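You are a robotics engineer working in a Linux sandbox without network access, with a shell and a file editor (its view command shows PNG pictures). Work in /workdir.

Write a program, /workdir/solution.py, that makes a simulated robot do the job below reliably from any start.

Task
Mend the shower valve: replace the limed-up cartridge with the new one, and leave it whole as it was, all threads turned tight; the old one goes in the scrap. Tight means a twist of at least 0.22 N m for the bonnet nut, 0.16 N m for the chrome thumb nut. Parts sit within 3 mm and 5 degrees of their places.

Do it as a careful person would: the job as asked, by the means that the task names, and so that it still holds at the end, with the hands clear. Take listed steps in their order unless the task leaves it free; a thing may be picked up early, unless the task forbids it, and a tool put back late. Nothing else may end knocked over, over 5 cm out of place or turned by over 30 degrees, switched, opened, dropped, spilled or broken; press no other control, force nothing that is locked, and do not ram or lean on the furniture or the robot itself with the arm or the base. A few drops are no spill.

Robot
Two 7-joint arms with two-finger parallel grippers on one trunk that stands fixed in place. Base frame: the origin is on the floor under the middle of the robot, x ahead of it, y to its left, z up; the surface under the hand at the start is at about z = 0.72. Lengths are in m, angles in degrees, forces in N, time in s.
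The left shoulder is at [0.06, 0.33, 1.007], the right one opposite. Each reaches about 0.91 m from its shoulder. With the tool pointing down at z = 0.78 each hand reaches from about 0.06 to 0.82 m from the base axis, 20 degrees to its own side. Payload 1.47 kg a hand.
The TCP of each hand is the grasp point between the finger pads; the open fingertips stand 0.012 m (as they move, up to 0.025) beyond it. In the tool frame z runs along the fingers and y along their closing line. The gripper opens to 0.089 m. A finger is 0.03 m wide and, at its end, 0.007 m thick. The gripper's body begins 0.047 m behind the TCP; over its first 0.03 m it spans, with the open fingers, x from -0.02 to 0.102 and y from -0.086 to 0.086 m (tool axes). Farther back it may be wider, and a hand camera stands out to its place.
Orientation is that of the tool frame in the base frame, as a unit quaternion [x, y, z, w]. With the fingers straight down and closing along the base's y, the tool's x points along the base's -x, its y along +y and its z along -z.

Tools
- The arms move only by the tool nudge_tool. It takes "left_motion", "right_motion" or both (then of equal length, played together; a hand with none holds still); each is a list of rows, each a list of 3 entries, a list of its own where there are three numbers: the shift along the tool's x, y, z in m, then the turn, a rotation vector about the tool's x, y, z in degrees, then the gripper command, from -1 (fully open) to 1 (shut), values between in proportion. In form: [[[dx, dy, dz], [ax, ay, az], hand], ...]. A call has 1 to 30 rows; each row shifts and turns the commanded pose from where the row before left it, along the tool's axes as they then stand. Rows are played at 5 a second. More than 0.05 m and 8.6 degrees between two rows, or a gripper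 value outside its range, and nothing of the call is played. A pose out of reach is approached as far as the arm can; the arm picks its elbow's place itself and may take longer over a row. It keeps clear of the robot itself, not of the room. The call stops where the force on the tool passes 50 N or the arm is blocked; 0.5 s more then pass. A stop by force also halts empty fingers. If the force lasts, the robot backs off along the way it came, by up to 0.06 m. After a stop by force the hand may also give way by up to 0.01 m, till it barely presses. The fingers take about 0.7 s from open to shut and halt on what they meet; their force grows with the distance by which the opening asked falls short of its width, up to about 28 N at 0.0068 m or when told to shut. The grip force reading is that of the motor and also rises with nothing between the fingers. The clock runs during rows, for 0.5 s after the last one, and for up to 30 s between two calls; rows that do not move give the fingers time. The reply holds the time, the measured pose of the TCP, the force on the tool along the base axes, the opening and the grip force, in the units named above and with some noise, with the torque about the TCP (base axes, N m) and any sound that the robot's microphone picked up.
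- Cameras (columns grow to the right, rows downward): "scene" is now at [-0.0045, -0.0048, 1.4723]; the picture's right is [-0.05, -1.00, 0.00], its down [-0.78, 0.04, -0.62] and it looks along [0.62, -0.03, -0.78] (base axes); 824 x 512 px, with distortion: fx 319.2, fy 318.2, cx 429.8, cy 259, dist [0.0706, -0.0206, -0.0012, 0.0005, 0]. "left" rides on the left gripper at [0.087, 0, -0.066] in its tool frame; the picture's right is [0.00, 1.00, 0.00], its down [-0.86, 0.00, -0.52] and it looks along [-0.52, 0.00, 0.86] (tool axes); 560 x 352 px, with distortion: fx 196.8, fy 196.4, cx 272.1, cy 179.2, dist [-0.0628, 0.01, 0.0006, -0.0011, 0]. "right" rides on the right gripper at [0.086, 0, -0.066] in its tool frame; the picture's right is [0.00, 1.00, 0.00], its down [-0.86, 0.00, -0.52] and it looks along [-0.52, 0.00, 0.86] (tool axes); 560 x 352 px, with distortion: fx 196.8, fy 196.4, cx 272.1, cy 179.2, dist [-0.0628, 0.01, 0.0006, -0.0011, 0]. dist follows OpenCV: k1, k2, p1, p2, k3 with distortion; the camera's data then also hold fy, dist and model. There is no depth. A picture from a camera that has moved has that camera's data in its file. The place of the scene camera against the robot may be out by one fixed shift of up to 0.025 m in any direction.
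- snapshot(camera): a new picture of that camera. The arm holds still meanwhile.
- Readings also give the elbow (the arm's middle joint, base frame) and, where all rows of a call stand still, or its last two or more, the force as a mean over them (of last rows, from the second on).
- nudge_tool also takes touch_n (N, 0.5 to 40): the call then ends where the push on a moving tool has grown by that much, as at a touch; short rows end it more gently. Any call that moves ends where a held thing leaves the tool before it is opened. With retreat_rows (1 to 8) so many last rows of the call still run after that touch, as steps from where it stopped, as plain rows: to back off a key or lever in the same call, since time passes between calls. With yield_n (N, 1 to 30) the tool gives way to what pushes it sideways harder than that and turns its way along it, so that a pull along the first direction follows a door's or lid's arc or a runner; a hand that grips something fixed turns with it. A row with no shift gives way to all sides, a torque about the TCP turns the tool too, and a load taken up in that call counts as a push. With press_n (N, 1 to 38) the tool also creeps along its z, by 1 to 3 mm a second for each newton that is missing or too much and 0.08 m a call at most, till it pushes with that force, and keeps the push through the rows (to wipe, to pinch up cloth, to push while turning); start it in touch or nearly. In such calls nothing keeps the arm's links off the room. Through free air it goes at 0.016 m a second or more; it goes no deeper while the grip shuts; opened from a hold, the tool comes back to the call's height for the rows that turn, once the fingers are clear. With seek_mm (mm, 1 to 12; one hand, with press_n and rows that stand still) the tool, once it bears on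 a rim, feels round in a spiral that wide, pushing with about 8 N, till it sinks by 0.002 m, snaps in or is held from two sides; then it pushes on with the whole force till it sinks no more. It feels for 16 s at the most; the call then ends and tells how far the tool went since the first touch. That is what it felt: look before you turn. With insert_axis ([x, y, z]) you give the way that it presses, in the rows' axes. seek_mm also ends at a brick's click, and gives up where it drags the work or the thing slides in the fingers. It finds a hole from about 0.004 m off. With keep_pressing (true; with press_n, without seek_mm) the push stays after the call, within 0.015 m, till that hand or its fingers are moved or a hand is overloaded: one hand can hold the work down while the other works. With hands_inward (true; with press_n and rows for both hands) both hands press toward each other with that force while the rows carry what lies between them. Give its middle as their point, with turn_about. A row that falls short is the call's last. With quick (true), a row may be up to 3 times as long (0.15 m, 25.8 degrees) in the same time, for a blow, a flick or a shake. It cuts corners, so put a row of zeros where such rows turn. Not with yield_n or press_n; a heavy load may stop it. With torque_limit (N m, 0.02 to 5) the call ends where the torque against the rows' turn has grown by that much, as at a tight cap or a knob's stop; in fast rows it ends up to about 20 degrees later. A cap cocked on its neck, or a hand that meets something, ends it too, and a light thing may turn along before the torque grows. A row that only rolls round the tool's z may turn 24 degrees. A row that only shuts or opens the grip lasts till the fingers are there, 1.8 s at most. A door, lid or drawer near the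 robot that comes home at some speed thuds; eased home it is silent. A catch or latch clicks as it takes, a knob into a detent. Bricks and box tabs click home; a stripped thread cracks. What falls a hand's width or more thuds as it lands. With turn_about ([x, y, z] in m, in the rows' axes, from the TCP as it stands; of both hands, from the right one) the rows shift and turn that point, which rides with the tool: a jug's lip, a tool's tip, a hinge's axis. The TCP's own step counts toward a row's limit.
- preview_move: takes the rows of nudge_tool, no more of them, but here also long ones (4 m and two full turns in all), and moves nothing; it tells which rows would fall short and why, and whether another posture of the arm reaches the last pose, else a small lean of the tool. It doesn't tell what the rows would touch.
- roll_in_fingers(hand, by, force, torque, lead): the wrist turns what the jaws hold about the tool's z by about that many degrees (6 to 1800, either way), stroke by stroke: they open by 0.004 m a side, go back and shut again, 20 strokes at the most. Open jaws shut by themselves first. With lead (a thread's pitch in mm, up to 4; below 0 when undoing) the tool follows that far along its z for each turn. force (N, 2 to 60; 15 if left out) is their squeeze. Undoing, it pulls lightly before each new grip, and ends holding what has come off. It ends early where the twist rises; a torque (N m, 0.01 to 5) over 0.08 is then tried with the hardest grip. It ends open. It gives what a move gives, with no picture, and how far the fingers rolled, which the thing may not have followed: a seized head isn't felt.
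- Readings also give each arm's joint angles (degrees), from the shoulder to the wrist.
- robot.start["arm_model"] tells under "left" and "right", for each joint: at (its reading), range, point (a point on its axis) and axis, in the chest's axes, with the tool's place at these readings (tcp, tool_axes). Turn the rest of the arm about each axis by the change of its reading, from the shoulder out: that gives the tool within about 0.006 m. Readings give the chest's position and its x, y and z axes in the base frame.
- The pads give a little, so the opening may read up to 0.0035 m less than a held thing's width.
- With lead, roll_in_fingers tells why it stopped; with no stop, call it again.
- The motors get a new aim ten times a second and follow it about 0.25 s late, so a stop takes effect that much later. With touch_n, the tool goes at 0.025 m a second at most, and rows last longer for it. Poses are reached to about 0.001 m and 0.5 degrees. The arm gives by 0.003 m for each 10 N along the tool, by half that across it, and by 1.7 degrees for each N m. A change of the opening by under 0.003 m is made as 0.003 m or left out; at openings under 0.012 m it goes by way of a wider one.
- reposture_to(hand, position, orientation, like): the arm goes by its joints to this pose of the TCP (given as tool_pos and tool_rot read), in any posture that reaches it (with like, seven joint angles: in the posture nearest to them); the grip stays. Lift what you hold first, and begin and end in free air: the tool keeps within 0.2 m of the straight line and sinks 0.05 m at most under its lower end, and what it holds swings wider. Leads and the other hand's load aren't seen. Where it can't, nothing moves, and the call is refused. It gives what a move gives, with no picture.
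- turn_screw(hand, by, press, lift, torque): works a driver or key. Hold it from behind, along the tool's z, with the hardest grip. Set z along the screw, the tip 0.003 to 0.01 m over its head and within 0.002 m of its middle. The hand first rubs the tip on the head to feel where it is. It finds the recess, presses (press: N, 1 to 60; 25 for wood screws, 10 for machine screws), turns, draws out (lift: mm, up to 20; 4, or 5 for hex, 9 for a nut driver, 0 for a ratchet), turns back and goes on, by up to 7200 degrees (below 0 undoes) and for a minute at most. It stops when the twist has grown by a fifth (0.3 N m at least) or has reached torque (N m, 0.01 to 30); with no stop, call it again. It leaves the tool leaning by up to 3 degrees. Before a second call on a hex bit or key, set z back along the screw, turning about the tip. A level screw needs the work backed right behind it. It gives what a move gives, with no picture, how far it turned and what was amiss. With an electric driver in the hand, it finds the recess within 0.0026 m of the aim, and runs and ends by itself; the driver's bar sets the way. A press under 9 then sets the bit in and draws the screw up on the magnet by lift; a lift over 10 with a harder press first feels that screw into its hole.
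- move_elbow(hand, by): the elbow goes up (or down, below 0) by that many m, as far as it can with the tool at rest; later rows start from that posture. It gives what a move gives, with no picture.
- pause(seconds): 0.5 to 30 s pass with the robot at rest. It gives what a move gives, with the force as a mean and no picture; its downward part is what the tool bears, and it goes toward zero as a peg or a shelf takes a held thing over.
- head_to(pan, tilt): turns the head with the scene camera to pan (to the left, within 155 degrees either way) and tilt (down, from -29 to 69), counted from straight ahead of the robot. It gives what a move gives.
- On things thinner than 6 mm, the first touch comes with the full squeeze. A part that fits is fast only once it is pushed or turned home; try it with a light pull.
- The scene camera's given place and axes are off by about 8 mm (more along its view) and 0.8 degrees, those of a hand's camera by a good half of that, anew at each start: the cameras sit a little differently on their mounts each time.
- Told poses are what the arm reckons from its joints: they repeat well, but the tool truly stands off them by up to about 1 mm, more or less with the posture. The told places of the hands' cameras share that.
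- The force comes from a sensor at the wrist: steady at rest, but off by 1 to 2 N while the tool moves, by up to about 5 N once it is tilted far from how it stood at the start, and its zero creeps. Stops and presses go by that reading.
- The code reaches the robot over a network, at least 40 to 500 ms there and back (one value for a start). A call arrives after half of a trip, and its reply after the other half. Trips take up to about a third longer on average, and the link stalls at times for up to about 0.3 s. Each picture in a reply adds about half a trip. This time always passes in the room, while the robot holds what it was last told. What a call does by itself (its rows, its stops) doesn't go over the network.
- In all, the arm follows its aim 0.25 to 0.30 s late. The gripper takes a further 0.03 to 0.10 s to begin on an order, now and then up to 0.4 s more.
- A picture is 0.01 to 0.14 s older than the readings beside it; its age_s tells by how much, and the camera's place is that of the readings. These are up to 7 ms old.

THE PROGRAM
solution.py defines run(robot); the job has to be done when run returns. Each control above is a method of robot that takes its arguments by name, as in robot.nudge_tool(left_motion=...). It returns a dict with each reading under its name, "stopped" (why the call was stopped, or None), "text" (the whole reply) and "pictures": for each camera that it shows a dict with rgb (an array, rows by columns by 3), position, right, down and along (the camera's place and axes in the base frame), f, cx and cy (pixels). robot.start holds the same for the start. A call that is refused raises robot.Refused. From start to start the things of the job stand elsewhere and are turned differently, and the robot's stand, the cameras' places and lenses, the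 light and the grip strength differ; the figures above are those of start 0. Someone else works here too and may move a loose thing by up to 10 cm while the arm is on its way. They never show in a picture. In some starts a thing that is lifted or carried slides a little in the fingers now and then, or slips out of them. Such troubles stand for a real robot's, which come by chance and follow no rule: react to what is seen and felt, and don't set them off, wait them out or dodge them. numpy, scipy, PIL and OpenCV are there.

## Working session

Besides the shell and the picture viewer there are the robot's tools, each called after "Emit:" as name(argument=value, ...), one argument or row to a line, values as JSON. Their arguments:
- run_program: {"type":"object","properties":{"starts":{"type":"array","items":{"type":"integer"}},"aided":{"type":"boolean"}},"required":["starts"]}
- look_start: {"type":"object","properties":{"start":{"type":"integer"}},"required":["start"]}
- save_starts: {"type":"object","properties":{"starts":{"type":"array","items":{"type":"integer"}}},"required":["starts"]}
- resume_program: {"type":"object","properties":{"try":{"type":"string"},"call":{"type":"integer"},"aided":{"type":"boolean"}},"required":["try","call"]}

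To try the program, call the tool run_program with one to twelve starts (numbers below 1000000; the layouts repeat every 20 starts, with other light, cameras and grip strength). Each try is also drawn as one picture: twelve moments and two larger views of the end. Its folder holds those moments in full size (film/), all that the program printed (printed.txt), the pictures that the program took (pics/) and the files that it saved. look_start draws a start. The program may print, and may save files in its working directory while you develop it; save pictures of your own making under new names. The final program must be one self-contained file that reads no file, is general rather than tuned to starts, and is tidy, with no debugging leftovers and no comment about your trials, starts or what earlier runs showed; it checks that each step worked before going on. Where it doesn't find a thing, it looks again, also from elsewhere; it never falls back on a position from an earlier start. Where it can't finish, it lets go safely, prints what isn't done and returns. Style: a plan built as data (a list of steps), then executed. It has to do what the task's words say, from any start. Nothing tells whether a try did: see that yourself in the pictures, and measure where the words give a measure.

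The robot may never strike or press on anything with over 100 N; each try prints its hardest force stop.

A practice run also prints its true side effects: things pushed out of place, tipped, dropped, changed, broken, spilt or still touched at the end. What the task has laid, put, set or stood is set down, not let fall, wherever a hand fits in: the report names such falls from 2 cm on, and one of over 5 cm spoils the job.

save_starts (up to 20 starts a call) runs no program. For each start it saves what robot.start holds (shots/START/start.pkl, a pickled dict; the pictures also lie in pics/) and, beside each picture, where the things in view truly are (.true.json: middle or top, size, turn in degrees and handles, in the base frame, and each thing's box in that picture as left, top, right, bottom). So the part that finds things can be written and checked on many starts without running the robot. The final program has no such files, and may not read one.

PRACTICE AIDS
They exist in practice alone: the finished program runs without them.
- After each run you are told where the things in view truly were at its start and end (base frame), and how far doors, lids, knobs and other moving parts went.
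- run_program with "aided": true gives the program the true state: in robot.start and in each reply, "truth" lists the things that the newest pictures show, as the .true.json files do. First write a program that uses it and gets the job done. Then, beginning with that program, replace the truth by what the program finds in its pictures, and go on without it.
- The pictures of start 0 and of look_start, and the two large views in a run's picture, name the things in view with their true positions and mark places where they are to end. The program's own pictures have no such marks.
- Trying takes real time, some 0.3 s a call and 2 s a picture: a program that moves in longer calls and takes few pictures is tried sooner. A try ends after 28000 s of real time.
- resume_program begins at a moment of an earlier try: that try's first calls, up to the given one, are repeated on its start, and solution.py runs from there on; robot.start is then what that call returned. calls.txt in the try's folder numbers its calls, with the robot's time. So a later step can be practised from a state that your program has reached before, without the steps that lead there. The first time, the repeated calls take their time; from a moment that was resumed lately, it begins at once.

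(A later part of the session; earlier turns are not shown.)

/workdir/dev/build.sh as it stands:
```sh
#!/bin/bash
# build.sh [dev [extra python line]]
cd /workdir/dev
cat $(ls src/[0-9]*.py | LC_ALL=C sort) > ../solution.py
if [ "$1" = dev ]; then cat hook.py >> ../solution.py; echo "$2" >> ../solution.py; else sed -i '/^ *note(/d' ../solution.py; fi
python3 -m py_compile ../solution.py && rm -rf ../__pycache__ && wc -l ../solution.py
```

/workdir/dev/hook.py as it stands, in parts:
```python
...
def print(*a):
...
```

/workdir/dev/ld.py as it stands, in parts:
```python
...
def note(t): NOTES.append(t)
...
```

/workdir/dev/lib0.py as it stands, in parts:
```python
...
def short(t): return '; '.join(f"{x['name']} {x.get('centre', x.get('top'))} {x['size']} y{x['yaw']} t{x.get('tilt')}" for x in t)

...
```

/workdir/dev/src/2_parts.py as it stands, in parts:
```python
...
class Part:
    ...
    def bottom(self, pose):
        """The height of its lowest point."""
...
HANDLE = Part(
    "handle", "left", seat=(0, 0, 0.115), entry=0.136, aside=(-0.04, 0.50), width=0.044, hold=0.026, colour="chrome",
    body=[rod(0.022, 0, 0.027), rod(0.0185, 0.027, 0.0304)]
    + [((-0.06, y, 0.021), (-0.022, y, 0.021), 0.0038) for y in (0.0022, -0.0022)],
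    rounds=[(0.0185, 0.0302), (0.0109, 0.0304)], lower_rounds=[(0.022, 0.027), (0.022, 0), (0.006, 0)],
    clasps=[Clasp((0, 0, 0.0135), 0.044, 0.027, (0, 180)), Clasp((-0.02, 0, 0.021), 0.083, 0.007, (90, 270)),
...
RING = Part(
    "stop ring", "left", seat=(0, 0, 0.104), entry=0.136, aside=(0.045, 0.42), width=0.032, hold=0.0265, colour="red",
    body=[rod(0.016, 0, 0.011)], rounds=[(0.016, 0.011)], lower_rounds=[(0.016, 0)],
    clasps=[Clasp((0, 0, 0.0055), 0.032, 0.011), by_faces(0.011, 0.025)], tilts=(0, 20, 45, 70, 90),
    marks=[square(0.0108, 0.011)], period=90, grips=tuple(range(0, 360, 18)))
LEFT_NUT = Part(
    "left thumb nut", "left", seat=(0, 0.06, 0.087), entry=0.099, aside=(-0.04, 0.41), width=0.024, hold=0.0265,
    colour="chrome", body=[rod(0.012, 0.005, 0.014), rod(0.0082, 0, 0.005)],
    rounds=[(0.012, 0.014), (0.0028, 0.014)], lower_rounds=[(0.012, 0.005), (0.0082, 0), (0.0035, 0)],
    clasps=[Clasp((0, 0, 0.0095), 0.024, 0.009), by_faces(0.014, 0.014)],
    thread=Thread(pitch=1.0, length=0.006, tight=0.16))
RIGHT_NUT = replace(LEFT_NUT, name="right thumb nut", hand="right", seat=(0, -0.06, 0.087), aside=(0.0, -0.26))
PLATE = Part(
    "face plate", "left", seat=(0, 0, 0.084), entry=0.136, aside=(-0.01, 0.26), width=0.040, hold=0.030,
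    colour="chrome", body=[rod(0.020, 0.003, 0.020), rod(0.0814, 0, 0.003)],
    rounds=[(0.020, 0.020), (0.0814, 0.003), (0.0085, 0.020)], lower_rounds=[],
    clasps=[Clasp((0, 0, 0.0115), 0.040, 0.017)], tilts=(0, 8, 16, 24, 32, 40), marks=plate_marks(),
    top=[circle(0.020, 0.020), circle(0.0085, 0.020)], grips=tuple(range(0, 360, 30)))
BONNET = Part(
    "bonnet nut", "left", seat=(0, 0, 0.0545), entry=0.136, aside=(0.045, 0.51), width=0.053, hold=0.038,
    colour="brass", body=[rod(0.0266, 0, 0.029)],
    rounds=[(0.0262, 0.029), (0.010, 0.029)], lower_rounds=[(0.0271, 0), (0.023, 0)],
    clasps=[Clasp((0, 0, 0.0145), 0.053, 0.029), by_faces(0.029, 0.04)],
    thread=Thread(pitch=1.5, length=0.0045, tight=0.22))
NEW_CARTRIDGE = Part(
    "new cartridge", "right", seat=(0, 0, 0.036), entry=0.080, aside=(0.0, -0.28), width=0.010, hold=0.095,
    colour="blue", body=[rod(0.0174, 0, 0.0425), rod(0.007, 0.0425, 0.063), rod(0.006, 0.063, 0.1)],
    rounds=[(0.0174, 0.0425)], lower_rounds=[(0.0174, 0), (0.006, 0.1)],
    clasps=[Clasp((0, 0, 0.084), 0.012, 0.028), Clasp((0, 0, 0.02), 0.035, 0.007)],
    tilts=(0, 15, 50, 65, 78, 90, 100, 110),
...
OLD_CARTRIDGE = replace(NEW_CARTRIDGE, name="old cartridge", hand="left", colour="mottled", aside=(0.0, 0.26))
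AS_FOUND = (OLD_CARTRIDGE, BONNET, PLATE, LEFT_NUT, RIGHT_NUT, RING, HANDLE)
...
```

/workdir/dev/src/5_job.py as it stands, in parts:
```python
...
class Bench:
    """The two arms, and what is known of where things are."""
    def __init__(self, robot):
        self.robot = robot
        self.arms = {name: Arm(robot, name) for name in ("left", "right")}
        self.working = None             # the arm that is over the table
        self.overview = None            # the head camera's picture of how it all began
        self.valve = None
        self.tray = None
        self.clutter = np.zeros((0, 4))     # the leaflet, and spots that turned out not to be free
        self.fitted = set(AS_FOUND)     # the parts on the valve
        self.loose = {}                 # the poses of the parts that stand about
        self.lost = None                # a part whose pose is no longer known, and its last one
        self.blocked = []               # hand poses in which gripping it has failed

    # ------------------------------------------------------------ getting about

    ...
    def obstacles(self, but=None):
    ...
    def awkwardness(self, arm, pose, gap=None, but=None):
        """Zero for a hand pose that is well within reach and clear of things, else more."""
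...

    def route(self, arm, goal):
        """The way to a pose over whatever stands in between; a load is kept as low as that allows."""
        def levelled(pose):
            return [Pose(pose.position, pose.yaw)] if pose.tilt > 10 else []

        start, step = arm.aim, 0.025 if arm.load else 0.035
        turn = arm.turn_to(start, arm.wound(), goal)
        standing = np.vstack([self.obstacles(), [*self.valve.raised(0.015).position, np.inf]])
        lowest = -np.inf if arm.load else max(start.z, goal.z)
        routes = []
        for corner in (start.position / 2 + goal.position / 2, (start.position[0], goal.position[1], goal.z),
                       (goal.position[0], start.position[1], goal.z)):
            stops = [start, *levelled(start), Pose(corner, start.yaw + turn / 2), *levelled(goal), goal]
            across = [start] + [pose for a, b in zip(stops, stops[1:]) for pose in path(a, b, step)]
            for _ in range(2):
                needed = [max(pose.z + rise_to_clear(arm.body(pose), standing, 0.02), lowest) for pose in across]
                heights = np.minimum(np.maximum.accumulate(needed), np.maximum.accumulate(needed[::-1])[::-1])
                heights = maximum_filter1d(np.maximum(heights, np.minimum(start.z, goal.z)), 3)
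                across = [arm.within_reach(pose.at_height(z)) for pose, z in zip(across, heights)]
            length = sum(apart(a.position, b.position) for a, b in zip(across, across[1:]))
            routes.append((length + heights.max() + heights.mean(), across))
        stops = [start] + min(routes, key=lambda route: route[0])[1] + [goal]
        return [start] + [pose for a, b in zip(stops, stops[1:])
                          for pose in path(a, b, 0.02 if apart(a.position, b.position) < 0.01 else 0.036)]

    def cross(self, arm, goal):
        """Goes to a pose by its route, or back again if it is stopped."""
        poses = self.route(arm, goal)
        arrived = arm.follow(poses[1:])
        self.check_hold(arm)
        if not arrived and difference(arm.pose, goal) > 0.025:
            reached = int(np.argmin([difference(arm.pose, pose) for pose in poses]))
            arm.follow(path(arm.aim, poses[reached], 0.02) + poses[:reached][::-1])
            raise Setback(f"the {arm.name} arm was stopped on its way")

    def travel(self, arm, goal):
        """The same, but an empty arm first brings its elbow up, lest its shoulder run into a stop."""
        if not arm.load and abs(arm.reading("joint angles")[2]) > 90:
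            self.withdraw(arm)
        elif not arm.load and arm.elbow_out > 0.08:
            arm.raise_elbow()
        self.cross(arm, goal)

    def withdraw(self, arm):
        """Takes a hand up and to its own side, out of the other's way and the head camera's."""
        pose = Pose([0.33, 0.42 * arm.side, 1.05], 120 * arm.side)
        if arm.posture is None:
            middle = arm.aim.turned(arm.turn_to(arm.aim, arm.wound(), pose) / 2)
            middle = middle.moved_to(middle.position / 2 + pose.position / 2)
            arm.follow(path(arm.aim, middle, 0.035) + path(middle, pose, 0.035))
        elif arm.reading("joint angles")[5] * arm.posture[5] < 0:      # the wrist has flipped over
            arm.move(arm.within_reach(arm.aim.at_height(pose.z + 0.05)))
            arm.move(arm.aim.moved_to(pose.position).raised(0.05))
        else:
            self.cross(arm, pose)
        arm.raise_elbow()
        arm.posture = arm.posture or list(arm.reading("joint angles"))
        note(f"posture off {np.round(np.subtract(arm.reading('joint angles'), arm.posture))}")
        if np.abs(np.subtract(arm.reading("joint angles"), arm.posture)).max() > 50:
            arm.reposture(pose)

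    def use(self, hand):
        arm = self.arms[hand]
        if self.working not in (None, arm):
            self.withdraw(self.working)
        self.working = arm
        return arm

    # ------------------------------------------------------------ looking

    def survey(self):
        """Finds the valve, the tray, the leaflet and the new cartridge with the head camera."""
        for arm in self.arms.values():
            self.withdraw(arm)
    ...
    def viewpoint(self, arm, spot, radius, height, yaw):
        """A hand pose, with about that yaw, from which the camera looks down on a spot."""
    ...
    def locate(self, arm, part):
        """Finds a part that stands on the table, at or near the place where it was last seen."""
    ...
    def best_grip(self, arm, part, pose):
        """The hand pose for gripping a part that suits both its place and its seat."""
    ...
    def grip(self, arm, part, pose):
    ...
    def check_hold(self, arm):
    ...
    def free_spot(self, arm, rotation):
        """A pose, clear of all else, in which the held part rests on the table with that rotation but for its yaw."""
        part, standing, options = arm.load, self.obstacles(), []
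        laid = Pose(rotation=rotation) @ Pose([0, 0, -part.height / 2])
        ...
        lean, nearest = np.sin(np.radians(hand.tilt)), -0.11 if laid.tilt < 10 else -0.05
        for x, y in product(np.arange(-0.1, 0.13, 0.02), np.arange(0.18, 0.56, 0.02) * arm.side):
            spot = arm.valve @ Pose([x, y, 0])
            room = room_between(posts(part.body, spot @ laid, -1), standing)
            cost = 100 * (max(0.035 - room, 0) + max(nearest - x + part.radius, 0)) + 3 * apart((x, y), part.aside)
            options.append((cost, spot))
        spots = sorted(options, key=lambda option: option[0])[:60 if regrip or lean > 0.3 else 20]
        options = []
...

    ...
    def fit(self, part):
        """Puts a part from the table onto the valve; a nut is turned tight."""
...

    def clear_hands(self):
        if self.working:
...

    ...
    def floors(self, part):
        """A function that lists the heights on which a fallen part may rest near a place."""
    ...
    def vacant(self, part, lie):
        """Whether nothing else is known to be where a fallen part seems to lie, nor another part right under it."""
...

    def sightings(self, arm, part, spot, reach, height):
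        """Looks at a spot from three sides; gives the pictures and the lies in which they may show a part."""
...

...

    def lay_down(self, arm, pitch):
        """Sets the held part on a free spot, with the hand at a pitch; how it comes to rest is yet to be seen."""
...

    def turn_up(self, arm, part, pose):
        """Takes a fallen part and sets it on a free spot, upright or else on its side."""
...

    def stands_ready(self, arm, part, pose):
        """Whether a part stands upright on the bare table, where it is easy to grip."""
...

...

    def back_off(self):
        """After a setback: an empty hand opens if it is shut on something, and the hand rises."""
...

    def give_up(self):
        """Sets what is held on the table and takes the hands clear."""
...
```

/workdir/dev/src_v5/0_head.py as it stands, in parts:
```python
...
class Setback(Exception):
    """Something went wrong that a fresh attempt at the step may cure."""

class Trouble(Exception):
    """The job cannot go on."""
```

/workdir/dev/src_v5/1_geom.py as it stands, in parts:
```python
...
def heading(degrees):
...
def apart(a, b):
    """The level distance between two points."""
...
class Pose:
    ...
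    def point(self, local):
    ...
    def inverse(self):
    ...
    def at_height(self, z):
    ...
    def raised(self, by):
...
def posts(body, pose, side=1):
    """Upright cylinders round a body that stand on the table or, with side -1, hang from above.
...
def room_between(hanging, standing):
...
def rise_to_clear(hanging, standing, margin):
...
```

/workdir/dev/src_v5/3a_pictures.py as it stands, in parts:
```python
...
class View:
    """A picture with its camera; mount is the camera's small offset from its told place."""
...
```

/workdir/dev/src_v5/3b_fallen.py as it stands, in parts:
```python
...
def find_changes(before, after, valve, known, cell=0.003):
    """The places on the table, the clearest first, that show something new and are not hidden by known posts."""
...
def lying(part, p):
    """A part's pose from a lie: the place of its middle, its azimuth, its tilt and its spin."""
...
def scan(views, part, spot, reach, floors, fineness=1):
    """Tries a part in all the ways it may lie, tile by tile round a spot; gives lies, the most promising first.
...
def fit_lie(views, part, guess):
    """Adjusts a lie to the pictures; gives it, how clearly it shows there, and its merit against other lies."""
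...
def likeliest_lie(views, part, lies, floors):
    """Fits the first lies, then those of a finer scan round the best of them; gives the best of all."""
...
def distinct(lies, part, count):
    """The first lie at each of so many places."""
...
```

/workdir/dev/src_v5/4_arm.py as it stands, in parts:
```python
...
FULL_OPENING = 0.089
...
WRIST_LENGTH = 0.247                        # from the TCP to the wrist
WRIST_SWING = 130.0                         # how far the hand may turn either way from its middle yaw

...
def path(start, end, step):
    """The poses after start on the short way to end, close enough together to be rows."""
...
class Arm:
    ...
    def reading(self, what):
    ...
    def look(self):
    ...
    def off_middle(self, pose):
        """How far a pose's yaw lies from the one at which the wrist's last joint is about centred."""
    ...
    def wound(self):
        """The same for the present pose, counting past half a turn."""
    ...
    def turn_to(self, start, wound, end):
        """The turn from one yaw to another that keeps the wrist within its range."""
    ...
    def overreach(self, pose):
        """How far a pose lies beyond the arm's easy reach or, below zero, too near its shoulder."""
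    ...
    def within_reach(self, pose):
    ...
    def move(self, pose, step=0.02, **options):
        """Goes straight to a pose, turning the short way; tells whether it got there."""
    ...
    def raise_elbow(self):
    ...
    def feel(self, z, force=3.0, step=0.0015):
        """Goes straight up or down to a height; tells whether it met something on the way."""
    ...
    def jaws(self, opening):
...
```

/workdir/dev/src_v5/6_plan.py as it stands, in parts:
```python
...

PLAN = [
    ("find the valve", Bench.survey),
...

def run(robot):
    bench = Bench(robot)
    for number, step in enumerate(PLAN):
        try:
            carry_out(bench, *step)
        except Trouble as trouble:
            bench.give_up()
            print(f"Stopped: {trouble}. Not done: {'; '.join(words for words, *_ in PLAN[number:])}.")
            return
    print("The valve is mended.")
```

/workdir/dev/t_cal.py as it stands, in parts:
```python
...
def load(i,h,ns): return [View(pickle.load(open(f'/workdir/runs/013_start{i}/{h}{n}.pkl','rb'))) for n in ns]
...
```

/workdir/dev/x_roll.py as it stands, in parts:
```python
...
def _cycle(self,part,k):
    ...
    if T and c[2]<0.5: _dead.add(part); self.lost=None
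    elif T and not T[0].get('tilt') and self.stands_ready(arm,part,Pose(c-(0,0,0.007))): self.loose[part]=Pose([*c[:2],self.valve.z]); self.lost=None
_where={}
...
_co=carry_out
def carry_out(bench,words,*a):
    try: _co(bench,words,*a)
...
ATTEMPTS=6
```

```bash
cd /workdir/dev; cp -r src src_v6; python3 - <<'EOF'
def sub(p,old,new):
    s=open(p).read(); assert s.count(old)==1,(old,s.count(old)); open(p,'w').write(s.replace(old,new))
def span(p,a,b,new):
    s=open(p).read(); i=s.index(a); j=s.index(b,i) if b else len(s); open(p,'w').write(s[:i]+new+s[j:])
J='src/5_job.py'
sub('src/0_head.py','''class Trouble(Exception):''','''class Covered(Exception):
    """A fallen part cannot be got at while the face plate is on."""


class Trouble(Exception):''')
sub(J,'''        self.blocked = []               # hand poses in which gripping it has failed
''','''        self.blocked = []               # hand poses in which gripping it has failed
        self.covered = []               # lost parts that have to wait till the face plate is off
''')
span(J,"    def route(","    def cross(",'''    def route(self, arm, goal):
        """The way to a pose over whatever stands in between; a load is kept as low as that allows.

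        One that could roll is carried behind the pipe, from which it would bounce off the table if it fell."""
        def levelled(pose):
            return [Pose(pose.position, pose.yaw)] if pose.tilt > 10 else []

        def hazard(pose):
            x, y, _ = pose.position - self.valve.position
            return 4 if rolls and x < 0.03 and 0.075 < abs(y) < 0.15 else 1

        start, step, rolls = arm.aim, 0.025 if arm.load else 0.035, arm.load and arm.load.radius < 0.03
        turn = arm.turn_to(start, arm.wound(), goal)
        standing = np.vstack([self.obstacles(), [*self.valve.raised(0.015).position, np.inf]])
        lowest = -np.inf if arm.load else max(start.z, goal.z)
        (x0, y0, _), (x1, y1, _) = start.position, goal.position
        ways, routes = [[((x0 + x1) / 2, (y0 + y1) / 2)], [(x0, y1)], [(x1, y0)]], []
        behind = [self.valve.point([0.04, y * arm.side, 0])[:2] for y in (0.06, 0.17)]
        for way in ways + [behind, behind[::-1]] if rolls else ways:
            corners = [Pose([*corner, (start.z + goal.z) / 2], start.yaw + turn * number / (len(way) + 1))
                       for number, corner in enumerate(way, 1)]
            stops = [start, *levelled(start), *corners, *levelled(goal), goal]
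            across = [start] + [pose for a, b in zip(stops, stops[1:]) for pose in path(a, b, step)]
            for _ in range(2):
                needed = [max(pose.z + rise_to_clear(arm.body(pose), standing, 0.02), lowest) for pose in across]
                heights = np.minimum(np.maximum.accumulate(needed), np.maximum.accumulate(needed[::-1])[::-1])
                heights = maximum_filter1d(np.maximum(heights, np.minimum(start.z, goal.z)), 3)
                across = [arm.within_reach(pose.at_height(z)) for pose, z in zip(across, heights)]
            length = sum(apart(a.position, b.position) * hazard(b) for a, b in zip(across, across[1:]))
            routes.append((length + heights.max() + heights.mean(), across))
        stops = [start] + min(routes, key=lambda route: route[0])[1] + [goal]
        return [start] + [pose for a, b in zip(stops, stops[1:])
                          for pose in path(a, b, 0.02 if apart(a.position, b.position) < 0.01 else 0.036)]

''')
span(J,"    def travel(","    def withdraw(",'''    def travel(self, arm, goal):
        """The same, but it feels its way down where room is short.

        An empty arm first brings its elbow up, lest its shoulder run into a stop."""
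        if not arm.load and abs(arm.reading("joint angles")[2]) > 90:
            self.withdraw(arm)
        elif not arm.load and arm.elbow_out > 0.08:
            arm.raise_elbow()
        body, standing = arm.body(goal), self.obstacles()
        rise = rise_to_clear(body, standing, 0.012) if room_between(body, standing) < 0.008 else 0
        self.cross(arm, goal.raised(rise))
        note(f"guarded {rise:.3f}") if rise else 0
        if rise and arm.feel(goal.z, force=3.0, step=0.004):
            self.check_hold(arm)
            raise Setback(f"the {arm.name} hand met something on its way down")

''')
sub(J,'''        self.working = arm
        return arm
''','''        self.working = arm
        return arm

    def use_nearer(self, part, spot):
        """Uses a part's own arm, unless a spot lies far out for that one and nearer to the other."""
        return self.use(min(self.arms, key=lambda hand: max(apart(spot, self.arms[hand].shoulder), EASY_REACH)
                            + 0.03 * (hand != part.hand)))
''')
sub('src/4_arm.py','''WRIST_SWING = 130.0 ''','''EASY_REACH = 0.64                       # from the shoulder, seen from above
WRIST_SWING = 130.0 ''')
sub(J,'''        for x, y in product(np.arange(-0.1, 0.13, 0.02), np.arange(0.18, 0.56, 0.02) * arm.side):
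            spot = arm.valve @ Pose([x, y, 0])
            room = room_between(posts(part.body, spot @ laid, -1), standing)
            cost = 100 * (max(0.035 - room, 0) + max(nearest - x + part.radius, 0)) + 3 * apart((x, y), part.aside)
            options.append((cost, spot))
''','''        for x, y, side in product(np.arange(-0.1, 0.13, 0.02), np.arange(0.18, 0.56, 0.02), (1, -1)):
            spot = arm.valve @ Pose([x, y * side, 0])
            room = room_between(posts(part.body, spot @ laid, -1), standing)
            far = max(apart(spot.position, user.shoulder) for user in (arm, self.arms[part.hand])) - EASY_REACH
            cost = 100 * (max(0.035 - room, 0) + max(nearest - x + part.radius, 0) + max(far, 0))
            options.append((cost + 3 * apart((x, y * side), part.aside) + 2 * (side != arm.side), spot))
''')
span(J,"    def sightings(","    def lay_down(",'''    def sightings(self, part, spot, reach, height):
        """Looks at a spot from three sides; gives the pictures and the lies in which they may show a part."""
        arm = self.use_nearer(part, spot)
        views, middle = [], -arm.off_middle(Pose(spot))
        for turn in (-105, 0, 105):
            self.travel(arm, self.viewpoint(arm, spot, 0.75 * (height + 0.066), height, middle + turn))
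            views.append(arm.look())
        return views, [lie for lie in scan(views, part, spot, reach, self.floors(part)) if self.vacant(part, lie)]

    def examine(self, part, spot):
        """Looks from close by for a fallen part at a spot; gives how clearly it shows there, and its pose."""
        clearest, best = 0.0, None
        for _ in range(2):
            views, lies = self.sightings(part, spot, part.span + 0.012, max(0.09, 1.6 * part.span))
            lie, clear, _ = likeliest_lie(views, part, lies, self.floors(part)) if lies else (None, 0, 0)
            note(f"close {lie is not None and lie.round(4).tolist()} {clear:.2f}")
            if clear < 0.25 or not self.vacant(part, lie):
                break
            if clear > clearest - 0.1:
                clearest, best = max(clear, clearest), lying(part, lie)
            spot, aimed_at = np.array([*lie[:2], max(part.bottom(lying(part, lie)), self.valve.z)]), spot
            if np.linalg.norm(spot - aimed_at) < 0.02:
                break
        return clearest, best

    def leads(self, part, last):
        """Spots where a lost part may lie, each with whether more than the hand's camera speaks for it.

        They are: where it was, what is new to the head camera, and what the hand's sees from higher up."""
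        for arm in self.arms.values():
            arm.jaws(FULL_OPENING)
        if apart(last.position, self.seat(part).position) < 0.015:
            yield self.seat(part).position, True
        elif part.bottom(last) < self.valve.z + 0.025:
            yield np.array([*last.point(part.middle)[:2], self.valve.z]), True
        self.clear_hands()
        view = View(self.robot.snapshot(camera="scene")["pictures"]["scene"])
        view.position = self.overview.position
        known = [self.clutter + (0.03, 0, 0, 0)] + [posts(other.body, self.seat(other)) for other in AS_FOUND]
        known += [posts(other.body, pose) for other, pose in self.loose.items()]
        places = find_changes(self.overview, view, self.valve, np.vstack(known))
        yield from [(place - (0, 0, 0.01), True) for place in places
                    if any(-0.07 < arm.overreach(Pose(place)) < 0.15 for arm in self.arms.values())][:4]
        sides = [self.valve.point([0.04, y * self.arms[part.hand].side, 0]) for y in (0.3, -0.3)]
        for spot in (last.at_height(self.valve.z).position, self.valve.position, *sides):
            views, lies = self.sightings(part, spot, 0.15, 0.23)
            fits = sorted((fit_lie(views, part, lie) for lie in distinct(lies, part, 10)), key=lambda fit: -fit[1])
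            note(f"wide {[(f[0].round(3).tolist(), round(float(f[1]), 2)) for f in fits[:4]]}")
            for lie in [lie for lie, clear, _ in fits if clear > 0.25 and self.vacant(part, lie)][:3]:
                yield np.array([*lie[:2], part.bottom(lying(part, lie))]), False

    def search(self, part, last):
        """The pose of a part however it lies, or None; a doubtful sighting counts only if none is better."""
        found = []
        for spot, likely in self.leads(part, last):
            clear, pose = self.examine(part, spot)
            if clear + 0.08 * likely > 0.4:
                failures = sum(apart(hand.position, pose.point(part.middle)) < 0.04 for hand in self.blocked)
                found.append((clear + 0.08 * likely - 0.1 * failures, pose))
                if found[-1][0] > 0.47:
                    break
        return max(found, key=lambda sighting: sighting[0])[1] if found else None

''')
span(J,"    def stands_ready(","    def back_off(",'''    def stands_ready(self, part, pose):
        """Whether a part stands upright on the bare table, where it is easy for its own arm to grip."""
        arm, in_tray = self.arms[part.hand], self.tray and apart(pose.position, self.tray.position) < 0.09
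        if pose.tilt > 4 or pose.z > self.valve.z + 0.003 or in_tray:
            return False
        return self.awkwardness(arm, self.best_grip(arm, part, pose), part.width + 0.016) < 1

    def recover(self):
        """Finds the lost part and brings it upright onto the table, unless it has fallen onto its seat."""
        part = self.lost[0]
        seat = self.seat(part)
        if self.working and self.working.load:
            self.lay_down(self.working, 0.0)
        for _ in range(2 * ATTEMPTS):
            pose = self.search(*self.lost)
            if PLATE in self.fitted and (pose is None or len(self.blocked) > 2):
                self.covered.append(self.lost)
                self.lost, self.blocked = None, []
                raise Covered(f"the {part.name} cannot be got at with the face plate on")
            if pose is None:
                raise Setback(f"the {part.name} was not found")
            if pose.tilt < 4 and apart(pose.position, seat.position) < 0.004 and pose.z < seat.z + 0.008:
                self.fitted.add(part)
            elif self.stands_ready(part, pose):
                self.loose[part] = Pose(pose.position, (pose if part is HANDLE else self.lost[1]).yaw)
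            else:
                self.lost = part, pose
                self.turn_up(self.use_nearer(part, pose.position), part, pose)
                continue
            self.lost, self.blocked = None, []
            return
        raise Trouble(f"the {part.name} could not be stood upright")

''')
sub(J,'''    def clear_hands(self):''','''    def gather(self):
        """Picks up the fallen parts that the face plate has covered."""
        while self.covered:
            self.lost = self.covered.pop()
            self.recover()

    def clear_hands(self):''')
P='src/6_plan.py'
span(P,"PLAN = [","def carry_out",'''MEASURE = [
    ("find the valve", Bench.survey),
    ("measure it with the right hand", Bench.gauge, "right"),
    ("measure it with the left hand", Bench.gauge, "left"),
]
UNCOVER = [
    ("take off the handle", Bench.take_off, HANDLE),
    ("take off the stop ring", Bench.take_off, RING),
    ("undo the left thumb nut", Bench.take_off, LEFT_NUT),
    ("undo the right thumb nut", Bench.take_off, RIGHT_NUT),
    ("take off the face plate", Bench.take_off, PLATE),
    ("pick up what has fallen under it", Bench.gather),
]
MEND = [
    ("undo the bonnet nut", Bench.take_off, BONNET),
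    ("put the old cartridge in the scrap", Bench.scrap, OLD_CARTRIDGE),
    ("fit the new cartridge", Bench.fit, NEW_CARTRIDGE),
    ("screw on the bonnet nut", Bench.fit, BONNET),
]
COVER = [
    ("fit the face plate", Bench.fit, PLATE),
    ("screw on the right thumb nut", Bench.fit, RIGHT_NUT),
    ("screw on the left thumb nut", Bench.fit, LEFT_NUT),
    ("fit the stop ring", Bench.fit, RING),
    ("fit the handle", Bench.fit, HANDLE),
    ("take the hands clear", Bench.clear_hands),
]
PLAN = MEASURE + UNCOVER + MEND + COVER


''')
span(P,"def run(robot):",None,'''def run(robot):
    bench, steps = Bench(robot), list(PLAN)
    while steps:
        try:
            carry_out(bench, *steps[0])
            del steps[0]
        except Covered as covered:
            print(f"{steps[0][0]}: {covered}")
            steps = [step for step in PLAN if step in UNCOVER + steps + COVER]
        except Trouble as trouble:
            bench.give_up()
            print(f"Stopped: {trouble}. Not done: {'; '.join(words for words, *_ in steps)}.")
            return
    print("The valve is mended.")
''')
EOF
cat > x_under.py <<'EOF'
# each nut is let go once: beside the valve's body before the plate goes on, or far out on the other side
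DROPS={}
PLAN[:]=MEASURE+UNCOVER+COVER[:3]+COVER[5:]
_did=set(); _fit=Bench.fit
def _rng(b): return np.random.default_rng(int(abs(b.robot.start['left_tool_pos'][0]*1e4+b.robot.start['right_tool_pos'][1]*1e5))+b.robot.n)
def _plant(b,part,x,y,z):
    arm=b.use(part.hand)
    if not arm.load: b.grip(arm,part,b.locate(arm,part))
    g=min((Pose(b.valve.point([x,y,z+part.hold]),a) for a in range(0,360,15)),key=lambda p:b.awkwardness(arm,p))
    g=arm.within_reach(g); g=g.raised(max(0,rise_to_clear(arm.body(g,0.034),np.vstack([b.obstacles(),[*b.valve.position,np.inf]]),0.003)))
    b.cross(arm,g); arm.load=None; arm.jaws(0.032); arm.move(arm.aim.raised(0.08)); _did.add(part)
    note('PLANT %s %s'%(part.name,(g.position-b.valve.position).round(3)))
_co=carry_out
def carry_out(b,words,*a):
    if words=='fit the face plate' and LEFT_NUT not in _did:
        r=_rng(b); ang=r.choice([35,145])+r.uniform(-25,25); rad=r.uniform(0.05,0.08)
        _co(b,'plant left thumb nut',_plant,LEFT_NUT,*(rad*heading(ang))[:2],0.035)
    if words=='screw on the right thumb nut' and RIGHT_NUT not in _did:
        r=_rng(b); _co(b,'plant right thumb nut',_plant,RIGHT_NUT,r.uniform(0.1,0.16),r.uniform(0.05,0.2),0.03)
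        b.lost=RIGHT_NUT,b.valve@Pose([0.04,-0.1,0.1])
    if words=='screw on the left thumb nut' and 'l' not in _did:
        _did.add('l'); b.lost=LEFT_NUT,b.valve@Pose([0.04,0.1,0.1])
    _co(b,words,*a)
EOF
sed -i 's/self.stands_ready(arm,part,/self.stands_ready(part,/' x_roll.py
cat > t_rt2.py <<'EOF'
exec(open('ld.py').read())
class R: start={f'{h}_{k}':v for h in('left','right') for k,v in (('tool_pos',[0,0,1]),('tool_rot',[0,1,0,0]),('finger_gap',0.024),('joint angles',[0]*7))}
b=Bench(R); b.valve=Pose([0.525,-0.05,0.72],0); b.fitted={NEW_CARTRIDGE,BONNET,PLATE}
b.loose={HANDLE:b.valve@Pose([-.04,.5,0]),RING:b.valve@Pose([.045,.42,0]),NEW_CARTRIDGE:b.valve@Pose([.12,-.19,0])}
for part in (LEFT_NUT,RIGHT_NUT,RING):
    arm=b.arms[part.hand]; arm.valve=b.valve; arm.load=part; arm.held=Pose([0,0,-part.hold]); b.loose.pop(part,None)
    A=Pose(b.seat(part).at_height(0.72+part.entry+0.01+part.hold).position,130*arm.side); arm.aim=A
    t=time.time(); G=b.free_spot(arm,np.eye(3))@arm.held.inverse(); t=time.time()-t
    for s,g in ((A,G.raised(0.045)),(G,A.raised(0.02))):
        arm.aim=s; print(part.name,'%.1fs'%t,' '.join('%d,%d,%d'%tuple((p.position-b.valve.position-(0,0,part.hold))*100+0.5*np.sign(p.position-b.valve.position)) for p in b.route(arm,g)))
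EOF
python3 t_rt2.py; ./build.sh dev "$(cat x_under.py)"
```

```text
left thumb nut 0.2s 0,6,11 0,6,13 1,6,13 1,6,13 2,6,13 2,6,13 3,6,13 3,6,13 4,6,13 4,6,13 4,7,12 4,9,12 4,10,12 4,12,12 4,13,11 4,14,8 4,16,8 4,17,7 3,19,5 3,22,5 2,24,5 1,26,5 0,28,5 0,31,5 -1,33,5 -2,35,5 -3,37,5 -3,40,5 -4,42,5 -4,42,5
left thumb nut 0.2s -4,42,0 -4,42,1 -4,42,3 -4,42,5 -3,40,5 -3,37,5 -2,35,5 -1,33,5 0,31,5 0,28,5 1,26,5 2,24,5 3,22,5 3,19,5 4,17,7 4,16,8 4,14,8 4,13,11 4,12,12 4,10,12 4,9,12 4,7,12 4,6,13 4,6,13 3,6,13 3,6,13 2,6,13 2,6,13 1,6,13 1,6,13 0,6,13 0,6,13
right thumb nut 0.2s 0,-6,11 0,-6,13 1,-6,13 1,-6,13 2,-6,13 2,-6,13 3,-6,13 3,-6,13 4,-6,13 4,-6,13 4,-7,12 4,-9,12 4,-10,12 4,-12,12 4,-13,11 4,-14,8 4,-16,8 4,-17,7 4,-18,5 3,-19,5 3,-20,5 2,-22,5 2,-23,5 1,-24,5 1,-25,5 0,-26,5 0,-26,5
right thumb nut 0.2s 0,-26,0 0,-26,1 0,-26,3 0,-26,5 1,-25,5 1,-24,5 2,-23,5 2,-22,5 3,-20,5 3,-19,5 4,-18,5 4,-17,7 4,-16,8 4,-14,8 4,-13,11 4,-12,12 4,-10,12 4,-9,12 4,-7,12 4,-6,13 4,-6,13 3,-6,13 3,-6,13 2,-6,13 2,-6,13 1,-6,13 1,-6,13 0,-6,13 0,-6,13
stop ring 0.2s 0,0,15 0,0,17 1,1,17 1,2,17 2,2,17 2,3,17 3,4,17 3,5,15 3,5,14 4,5,13 4,6,13 4,7,13 4,9,13 4,10,12 4,12,12 4,13,11 4,14,8 4,16,8 4,17,8 4,18,7 4,19,5 4,22,5 4,24,5 4,26,5 4,28,5 4,31,5 4,33,5 4,35,5 4,37,5 4,40,5 4,42,5 4,42,5
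stop ring 0.2s 4,42,0 4,42,1 4,42,3 4,42,5 4,40,5 4,37,5 4,35,5 4,33,5 4,31,5 4,28,5 4,26,5 4,24,5 4,22,5 4,19,5 4,18,7 4,17,8 4,16,8 4,14,8 4,13,11 4,12,12 4,10,12 4,9,13 4,7,13 4,6,13 4,5,13 3,5,14 3,5,15 3,4,17 2,3,17 2,2,17 1,2,17 1,1,17 0,0,17 0,0,17
1876 ../solution.py
```

```bash
cd /workdir/dev; python3 - <<'EOF'
p='src/5_job.py'; s=open(p).read()
old='''            corners = [Pose([*corner, (start.z + goal.z) / 2], start.yaw + turn * number / (len(way) + 1))
                       for number, corner in enumerate(way, 1)]
'''
new='''            gone = np.cumsum([apart(a, b) + 0.001 for a, b in zip([(x0, y0)] + way, way + [(x1, y1)])])
            corners = [Pose([*corner, (start.z + goal.z) / 2], start.yaw + turn * share)
                       for corner, share in zip(way, np.clip(gone / gone[-1], 1 - most, most))]
'''
assert old in s
s=s.replace(old,new).replace('''        turn = arm.turn_to(start, arm.wound(), goal)
        standing =''','''        turn = arm.turn_to(start, arm.wound(), goal)
        most = max(170 / max(abs(turn), 170), 0.5)      # of the turn, on one leg of the way
        standing =''')
open(p,'w').write(s)
EOF
python3 t_rt2.py | head -3; ./build.sh dev "$(cat x_under.py)"
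```

```text
left thumb nut 0.2s 0,6,11 0,6,13 1,6,13 3,6,13 4,6,13 4,8,12 4,10,12 4,12,12 4,13,11 4,15,8 4,17,7 3,19,5 3,21,5 2,22,5 2,24,5 1,26,5 1,28,5 0,29,5 -1,31,5 -1,33,5 -2,35,5 -2,37,5 -3,38,5 -3,40,5 -4,42,5 -4,42,5
left thumb nut 0.2s -4,42,0 -4,42,1 -4,42,3 -4,42,5 -3,40,5 -3,38,5 -2,37,5 -2,35,5 -1,33,5 -1,31,5 0,29,5 1,28,5 1,26,5 2,24,5 2,22,5 3,21,5 3,19,5 4,17,7 4,15,8 4,13,11 4,12,12 4,10,12 4,8,12 4,6,13 3,6,13 2,6,13 1,6,13 0,6,13 0,6,13
right thumb nut 0.2s 0,-6,11 0,-6,13 1,-6,13 2,-6,13 3,-6,13 4,-6,13 4,-7,12 4,-8,12 4,-9,12 4,-10,12 4,-12,11 4,-13,11 4,-14,8 4,-15,8 4,-16,8 4,-17,5 4,-18,5 3,-19,5 3,-20,5 2,-21,5 2,-22,5 1,-23,5 1,-24,5 0,-25,5 0,-26,5 0,-26,5
1878 ../solution.py
```

Emit:
run_program(
  starts=[60,61,62,63,64,65,69,71],
  aided=true,
)

```text
start 60: the program ran to its end; ended at 2356 s after 582 calls; force stops 0; side effects: none; picture: runs/039_start60/film.png
truly, at the start (base frame, m): new cartridge middle [0.526, -0.301, 0.77], turned -111.0 degrees; face plate middle [0.525, -0.05, 0.814], turned -90.0 degrees; stop ring middle [0.525, -0.05, 0.83], turned -90.0 degrees; shower handle middle [0.505, -0.05, 0.85], turned -90.0 degrees; chrome thumb nut middle [0.525, 0.01, 0.814], turned -90.0 degrees; chrome thumb nut middle [0.525, -0.11, 0.814], turned -90.0 degrees; scrap top [0.685, 0.31, 0.724], turned -90.0 degrees; scrap tray middle [0.685, 0.31, 0.735], turned -90.0 degrees
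truly, at the end (base frame, m): new cartridge middle [0.526, -0.301, 0.77], turned -111.0 degrees; face plate middle [0.525, -0.05, 0.814], turned -90.0 degrees; stop ring middle [0.564, 0.37, 0.725], turned -60.0 degrees; shower handle middle [0.469, 0.439, 0.735], turned -60.0 degrees; chrome thumb nut middle [0.525, 0.01, 0.814], turned -172.0 degrees; chrome thumb nut middle [0.525, -0.11, 0.814], turned -116.0 degrees; limed-up cartridge middle [0.523, -0.05, 0.806], turned -90.0 degrees; scrap top [0.685, 0.31, 0.724], turned -90.0 degrees
screw on the left thumb nut: the left thumb nut cannot be got at with the face plate on
The valve is mended.

start 61: the program ran to its end; ended at 4508 s after 1274 calls; force stops 0; side effects: none; picture: runs/039_start61/film.png
truly, at the start (base frame, m): new cartridge middle [0.62, -0.126, 0.77], turned 96.0 degrees; face plate middle [0.575, 0.05, 0.814], turned -90.0 degrees; stop ring middle [0.575, 0.05, 0.83], turned -90.0 degrees; shower handle middle [0.555, 0.05, 0.85], turned -90.0 degrees; chrome thumb nut middle [0.575, 0.11, 0.814], turned -90.0 degrees; chrome thumb nut middle [0.575, -0.01, 0.814], turned -90.0 degrees; scrap top [0.735, 0.41, 0.724], turned -90.0 degrees
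truly, at the end (base frame, m): new cartridge middle [0.62, -0.126, 0.77], turned 96.0 degrees; face plate middle [0.575, 0.05, 0.814], turned -90.0 degrees; stop ring middle [0.615, 0.469, 0.725], turned 0.0 degrees; shower handle middle [0.53, 0.461, 0.735], turned -133.0 degrees; chrome thumb nut middle [0.575, 0.11, 0.814], turned -115.0 degrees; chrome thumb nut middle [0.575, -0.01, 0.814], turned 169.0 degrees; limed-up cartridge middle [0.573, 0.05, 0.806], turned -90.0 degrees; scrap top [0.735, 0.41, 0.724], turned -90.0 degrees
take off the handle: the handle slipped out of the fingers
screw on the left thumb nut: the left hand met something on its way down
screw on the left thumb nut: the left hand met something on its way down
screw on the left thumb nut: the right hand met something on its way down
screw on the left thumb nut: the left thumb nut cannot be got at with the face plate on
The valve is mended.

start 62: the program ran to its end; ended at 3567 s after 996 calls; force stops 0; side effects: none; picture: runs/039_start62/film.png
truly, at the start (base frame, m): new cartridge middle [0.513, -0.296, 0.77], turned 123.0 degrees; face plate middle [0.575, -0.1, 0.814], turned -90.0 degrees; stop ring middle [0.575, -0.1, 0.83], turned -90.0 degrees; shower handle middle [0.555, -0.1, 0.85], turned -90.0 degrees; chrome thumb nut middle [0.575, -0.04, 0.814], turned -90.0 degrees; chrome thumb nut middle [0.575, -0.16, 0.814], turned -90.0 degrees; scrap top [0.735, 0.26, 0.724], turned -90.0 degrees
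truly, at the end (base frame, m): new cartridge middle [0.513, -0.296, 0.77], turned 123.0 degrees; face plate middle [0.575, -0.1, 0.814], turned -90.0 degrees; stop ring middle [0.596, 0.32, 0.725], turned -90.0 degrees; shower handle middle [0.519, 0.391, 0.735], turned -60.0 degrees; chrome thumb nut middle [0.575, -0.04, 0.814], turned 97.0 degrees; chrome thumb nut middle [0.575, -0.16, 0.814], turned 140.0 degrees; limed-up cartridge middle [0.573, -0.1, 0.806], turned -90.0 degrees; scrap top [0.735, 0.26, 0.724], turned -90.0 degrees
plant left thumb nut: the fingers did not close on the left thumb nut
fit the face plate: the face plate slipped out of the fingers
screw on the right thumb nut: the right thumb nut slipped out of the fingers
screw on the right thumb nut: the right thumb nut slipped out of the fingers
screw on the left thumb nut: the left thumb nut cannot be got at with the face plate on
pick up what has fallen under it: the fingers met something on their way down to the left thumb nut
pick up what has fallen under it: the fingers met something on their way down to the left thumb nut
pick up what has fallen under it: the right hand met something on its way down
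pick up what has fallen under it: the fingers met something on their way down to the left thumb nut
pick up what has fallen under it: the fingers met something on their way down to the left thumb nut
The valve is mended.

start 63: the program ran to its end; ended at 1588 s after 425 calls; force stops 0; side effects: none; picture: runs/039_start63/film.png
truly, at the start (base frame, m): new cartridge middle [0.738, -0.179, 0.77], turned -118.0 degrees; face plate middle [0.575, -0.05, 0.814], turned -90.0 degrees; stop ring middle [0.575, -0.05, 0.83], turned -90.0 degrees; shower handle middle [0.555, -0.05, 0.85], turned -90.0 degrees; chrome thumb nut middle [0.575, 0.01, 0.814], turned -90.0 degrees; chrome thumb nut middle [0.575, -0.11, 0.814], turned -90.0 degrees; scrap top [0.735, 0.31, 0.724], turned -90.0 degrees; scrap tray middle [0.735, 0.31, 0.735], turned -90.0 degrees
truly, at the end (base frame, m): new cartridge middle [0.738, -0.179, 0.77], turned -118.0 degrees; face plate middle [0.575, -0.05, 0.814], turned -90.0 degrees; stop ring middle [0.596, 0.37, 0.725], turned -90.0 degrees; shower handle middle [0.516, 0.45, 0.735], turned -90.0 degrees; chrome thumb nut middle [0.575, 0.01, 0.814], turned -161.0 degrees; chrome thumb nut middle [0.575, -0.11, 0.814], turned 115.0 degrees; limed-up cartridge middle [0.573, -0.05, 0.806], turned -90.0 degrees; scrap top [0.735, 0.31, 0.724], turned -90.0 degrees
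screw on the left thumb nut: the left thumb nut slipped out of the fingers
The valve is mended.

start 64: the program ran to its end; ended at 2488 s after 621 calls; force stops 0; side effects: none; picture: runs/039_start64/film.png
truly, at the start (base frame, m): new cartridge middle [0.465, -0.406, 0.77], turned 159.0 degrees; face plate middle [0.375, 0.0, 0.814], turned -90.0 degrees; shower handle middle [0.355, 0.0, 0.85], turned -90.0 degrees; chrome thumb nut middle [0.375, 0.06, 0.814], turned -90.0 degrees; chrome thumb nut middle [0.375, -0.06, 0.814], turned -90.0 degrees; scrap top [0.535, 0.36, 0.724], turned -90.0 degrees; scrap tray middle [0.535, 0.36, 0.735], turned -90.0 degrees; shower valve leaflet middle [0.743, -0.035, 0.853], turned -91.0 degrees
truly, at the end (base frame, m): new cartridge middle [0.465, -0.406, 0.77], turned 159.0 degrees; face plate middle [0.376, -0.001, 0.814], turned -90.0 degrees; stop ring middle [0.395, 0.419, 0.725], turned -90.0 degrees; shower handle middle [0.325, 0.483, 0.735], turned -30.0 degrees; chrome thumb nut middle [0.375, 0.06, 0.814], turned 76.0 degrees; chrome thumb nut middle [0.375, -0.06, 0.814], turned 109.0 degrees; limed-up cartridge middle [0.373, -0.001, 0.806], turned -90.0 degrees; scrap top [0.535, 0.36, 0.724], turned -90.0 degrees; scrap tray middle [0.535, 0.36, 0.735], turned -90.0 degrees
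fit the face plate: the fingers did not close on the face plate
screw on the left thumb nut: the left thumb nut cannot be got at with the face plate on
The valve is mended.

start 65: the program ran to its end; ended at 3305 s after 1119 calls; force stops 0; side effects: none; picture: runs/039_start65/film.png
truly, at the start (base frame, m): new cartridge middle [0.408, -0.257, 0.77], turned -103.0 degrees; face plate middle [0.475, -0.05, 0.814], turned -90.0 degrees; shower handle middle [0.455, -0.05, 0.85], turned -90.0 degrees; chrome thumb nut middle [0.475, 0.01, 0.814], turned -90.0 degrees; chrome thumb nut middle [0.475, -0.11, 0.814], turned -90.0 degrees; scrap top [0.635, 0.31, 0.724], turned -90.0 degrees
truly, at the end (base frame, m): new cartridge middle [0.408, -0.257, 0.77], turned -103.0 degrees; face plate middle [0.475, -0.051, 0.814], turned -90.0 degrees; stop ring middle [0.495, 0.37, 0.725], turned -120.0 degrees; shower handle middle [0.42, 0.44, 0.735], turned -60.0 degrees; bonnet nut middle [0.475, -0.05, 0.789], turned -90.0 degrees; chrome thumb nut middle [0.526, -0.039, 0.745], turned 14.0 degrees; chrome thumb nut middle [0.626, 0.004, 0.732], turned 113.0 degrees; limed-up cartridge middle [0.473, -0.05, 0.806], turned -90.0 degrees; scrap top [0.635, 0.31, 0.724], turned -90.0 degrees
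undo the left thumb nut: the left thumb nut slipped out of the fingers
fit the face plate: the fingers met something on their way down to the face plate
plant right thumb nut: the right thumb nut slipped out of the fingers
plant right thumb nut: the right hand met something on its way down
plant right thumb nut: the right hand met something on its way down
plant right thumb nut: the right hand met something on its way down
plant right thumb nut: the fingers met something on their way down to the right thumb nut
plant right thumb nut: the right hand met something on its way down
plant right thumb nut: the fingers met something on their way down to the right thumb nut
plant right thumb nut: the fingers met something on their way down to the right thumb nut
Stopped: 8 attempts failed. Not done: screw on the right thumb nut; screw on the left thumb nut; take the hands clear.

start 69: the program ran to its end; ended at 2514 s after 732 calls; force stops 0; side effects: none; picture: runs/039_start69/film.png
truly, at the start (base frame, m): new cartridge middle [0.735, -0.3, 0.77], turned 108.0 degrees; face plate middle [0.425, 0.0, 0.814], turned -90.0 degrees; shower handle middle [0.405, 0.0, 0.85], turned -90.0 degrees; chrome thumb nut middle [0.425, 0.06, 0.814], turned -90.0 degrees; chrome thumb nut middle [0.425, -0.06, 0.814], turned -90.0 degrees; scrap top [0.585, 0.36, 0.724], turned -90.0 degrees; shower valve leaflet middle [0.676, 0.034, 0.853], turned -81.0 degrees; scrap tray middle [0.585, 0.36, 0.735], turned -90.0 degrees
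truly, at the end (base frame, m): new cartridge middle [0.735, -0.3, 0.77], turned 108.0 degrees; face plate middle [0.425, -0.001, 0.814], turned -90.0 degrees; stop ring middle [0.446, 0.42, 0.725], turned -90.0 degrees; shower handle middle [0.377, 0.483, 0.735], turned -30.0 degrees; chrome thumb nut middle [0.425, 0.06, 0.814], turned 84.0 degrees; chrome thumb nut middle [0.425, -0.06, 0.814], turned 151.0 degrees; limed-up cartridge middle [0.423, 0.0, 0.806], turned -90.0 degrees; scrap top [0.585, 0.36, 0.724], turned -90.0 degrees; scrap tray middle [0.585, 0.36, 0.735], turned -90.0 degrees
screw on the right thumb nut: the right hand met something on its way down
screw on the right thumb nut: the fingers met something on their way down to the right thumb nut
screw on the right thumb nut: the right hand met something on its way down
screw on the right thumb nut: the right thumb nut cannot be got at with the face plate on
screw on the left thumb nut: the left hand met something on its way down
The valve is mended.

start 71: the program ran to its end; ended at 1528 s after 413 calls; force stops 0; side effects: none; picture: runs/039_start71/film.png
truly, at the start (base frame, m): new cartridge middle [0.462, -0.355, 0.77], turned 125.0 degrees; face plate middle [0.475, 0.0, 0.814], turned -90.0 degrees; shower handle middle [0.455, 0.0, 0.85], turned -90.0 degrees; chrome thumb nut middle [0.475, 0.06, 0.814], turned -90.0 degrees; chrome thumb nut middle [0.475, -0.06, 0.814], turned -90.0 degrees; scrap top [0.635, 0.36, 0.724], turned -90.0 degrees; shower valve leaflet middle [0.719, -0.103, 0.853], turned -104.0 degrees; scrap tray middle [0.635, 0.36, 0.735], turned -90.0 degrees
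truly, at the end (base frame, m): new cartridge middle [0.462, -0.355, 0.77], turned 125.0 degrees; face plate middle [0.474, 0.001, 0.814], turned -90.0 degrees; stop ring middle [0.494, 0.418, 0.725], turned -90.0 degrees; shower handle middle [0.424, 0.482, 0.735], turned -30.0 degrees; chrome thumb nut middle [0.475, 0.06, 0.814], turned 140.0 degrees; chrome thumb nut middle [0.475, -0.06, 0.814], turned -19.0 degrees; limed-up cartridge middle [0.473, 0.0, 0.806], turned -90.0 degrees; scrap top [0.635, 0.36, 0.724], turned -90.0 degrees; scrap tray middle [0.635, 0.36, 0.735], turned -90.0 degrees
The valve is mended.
```

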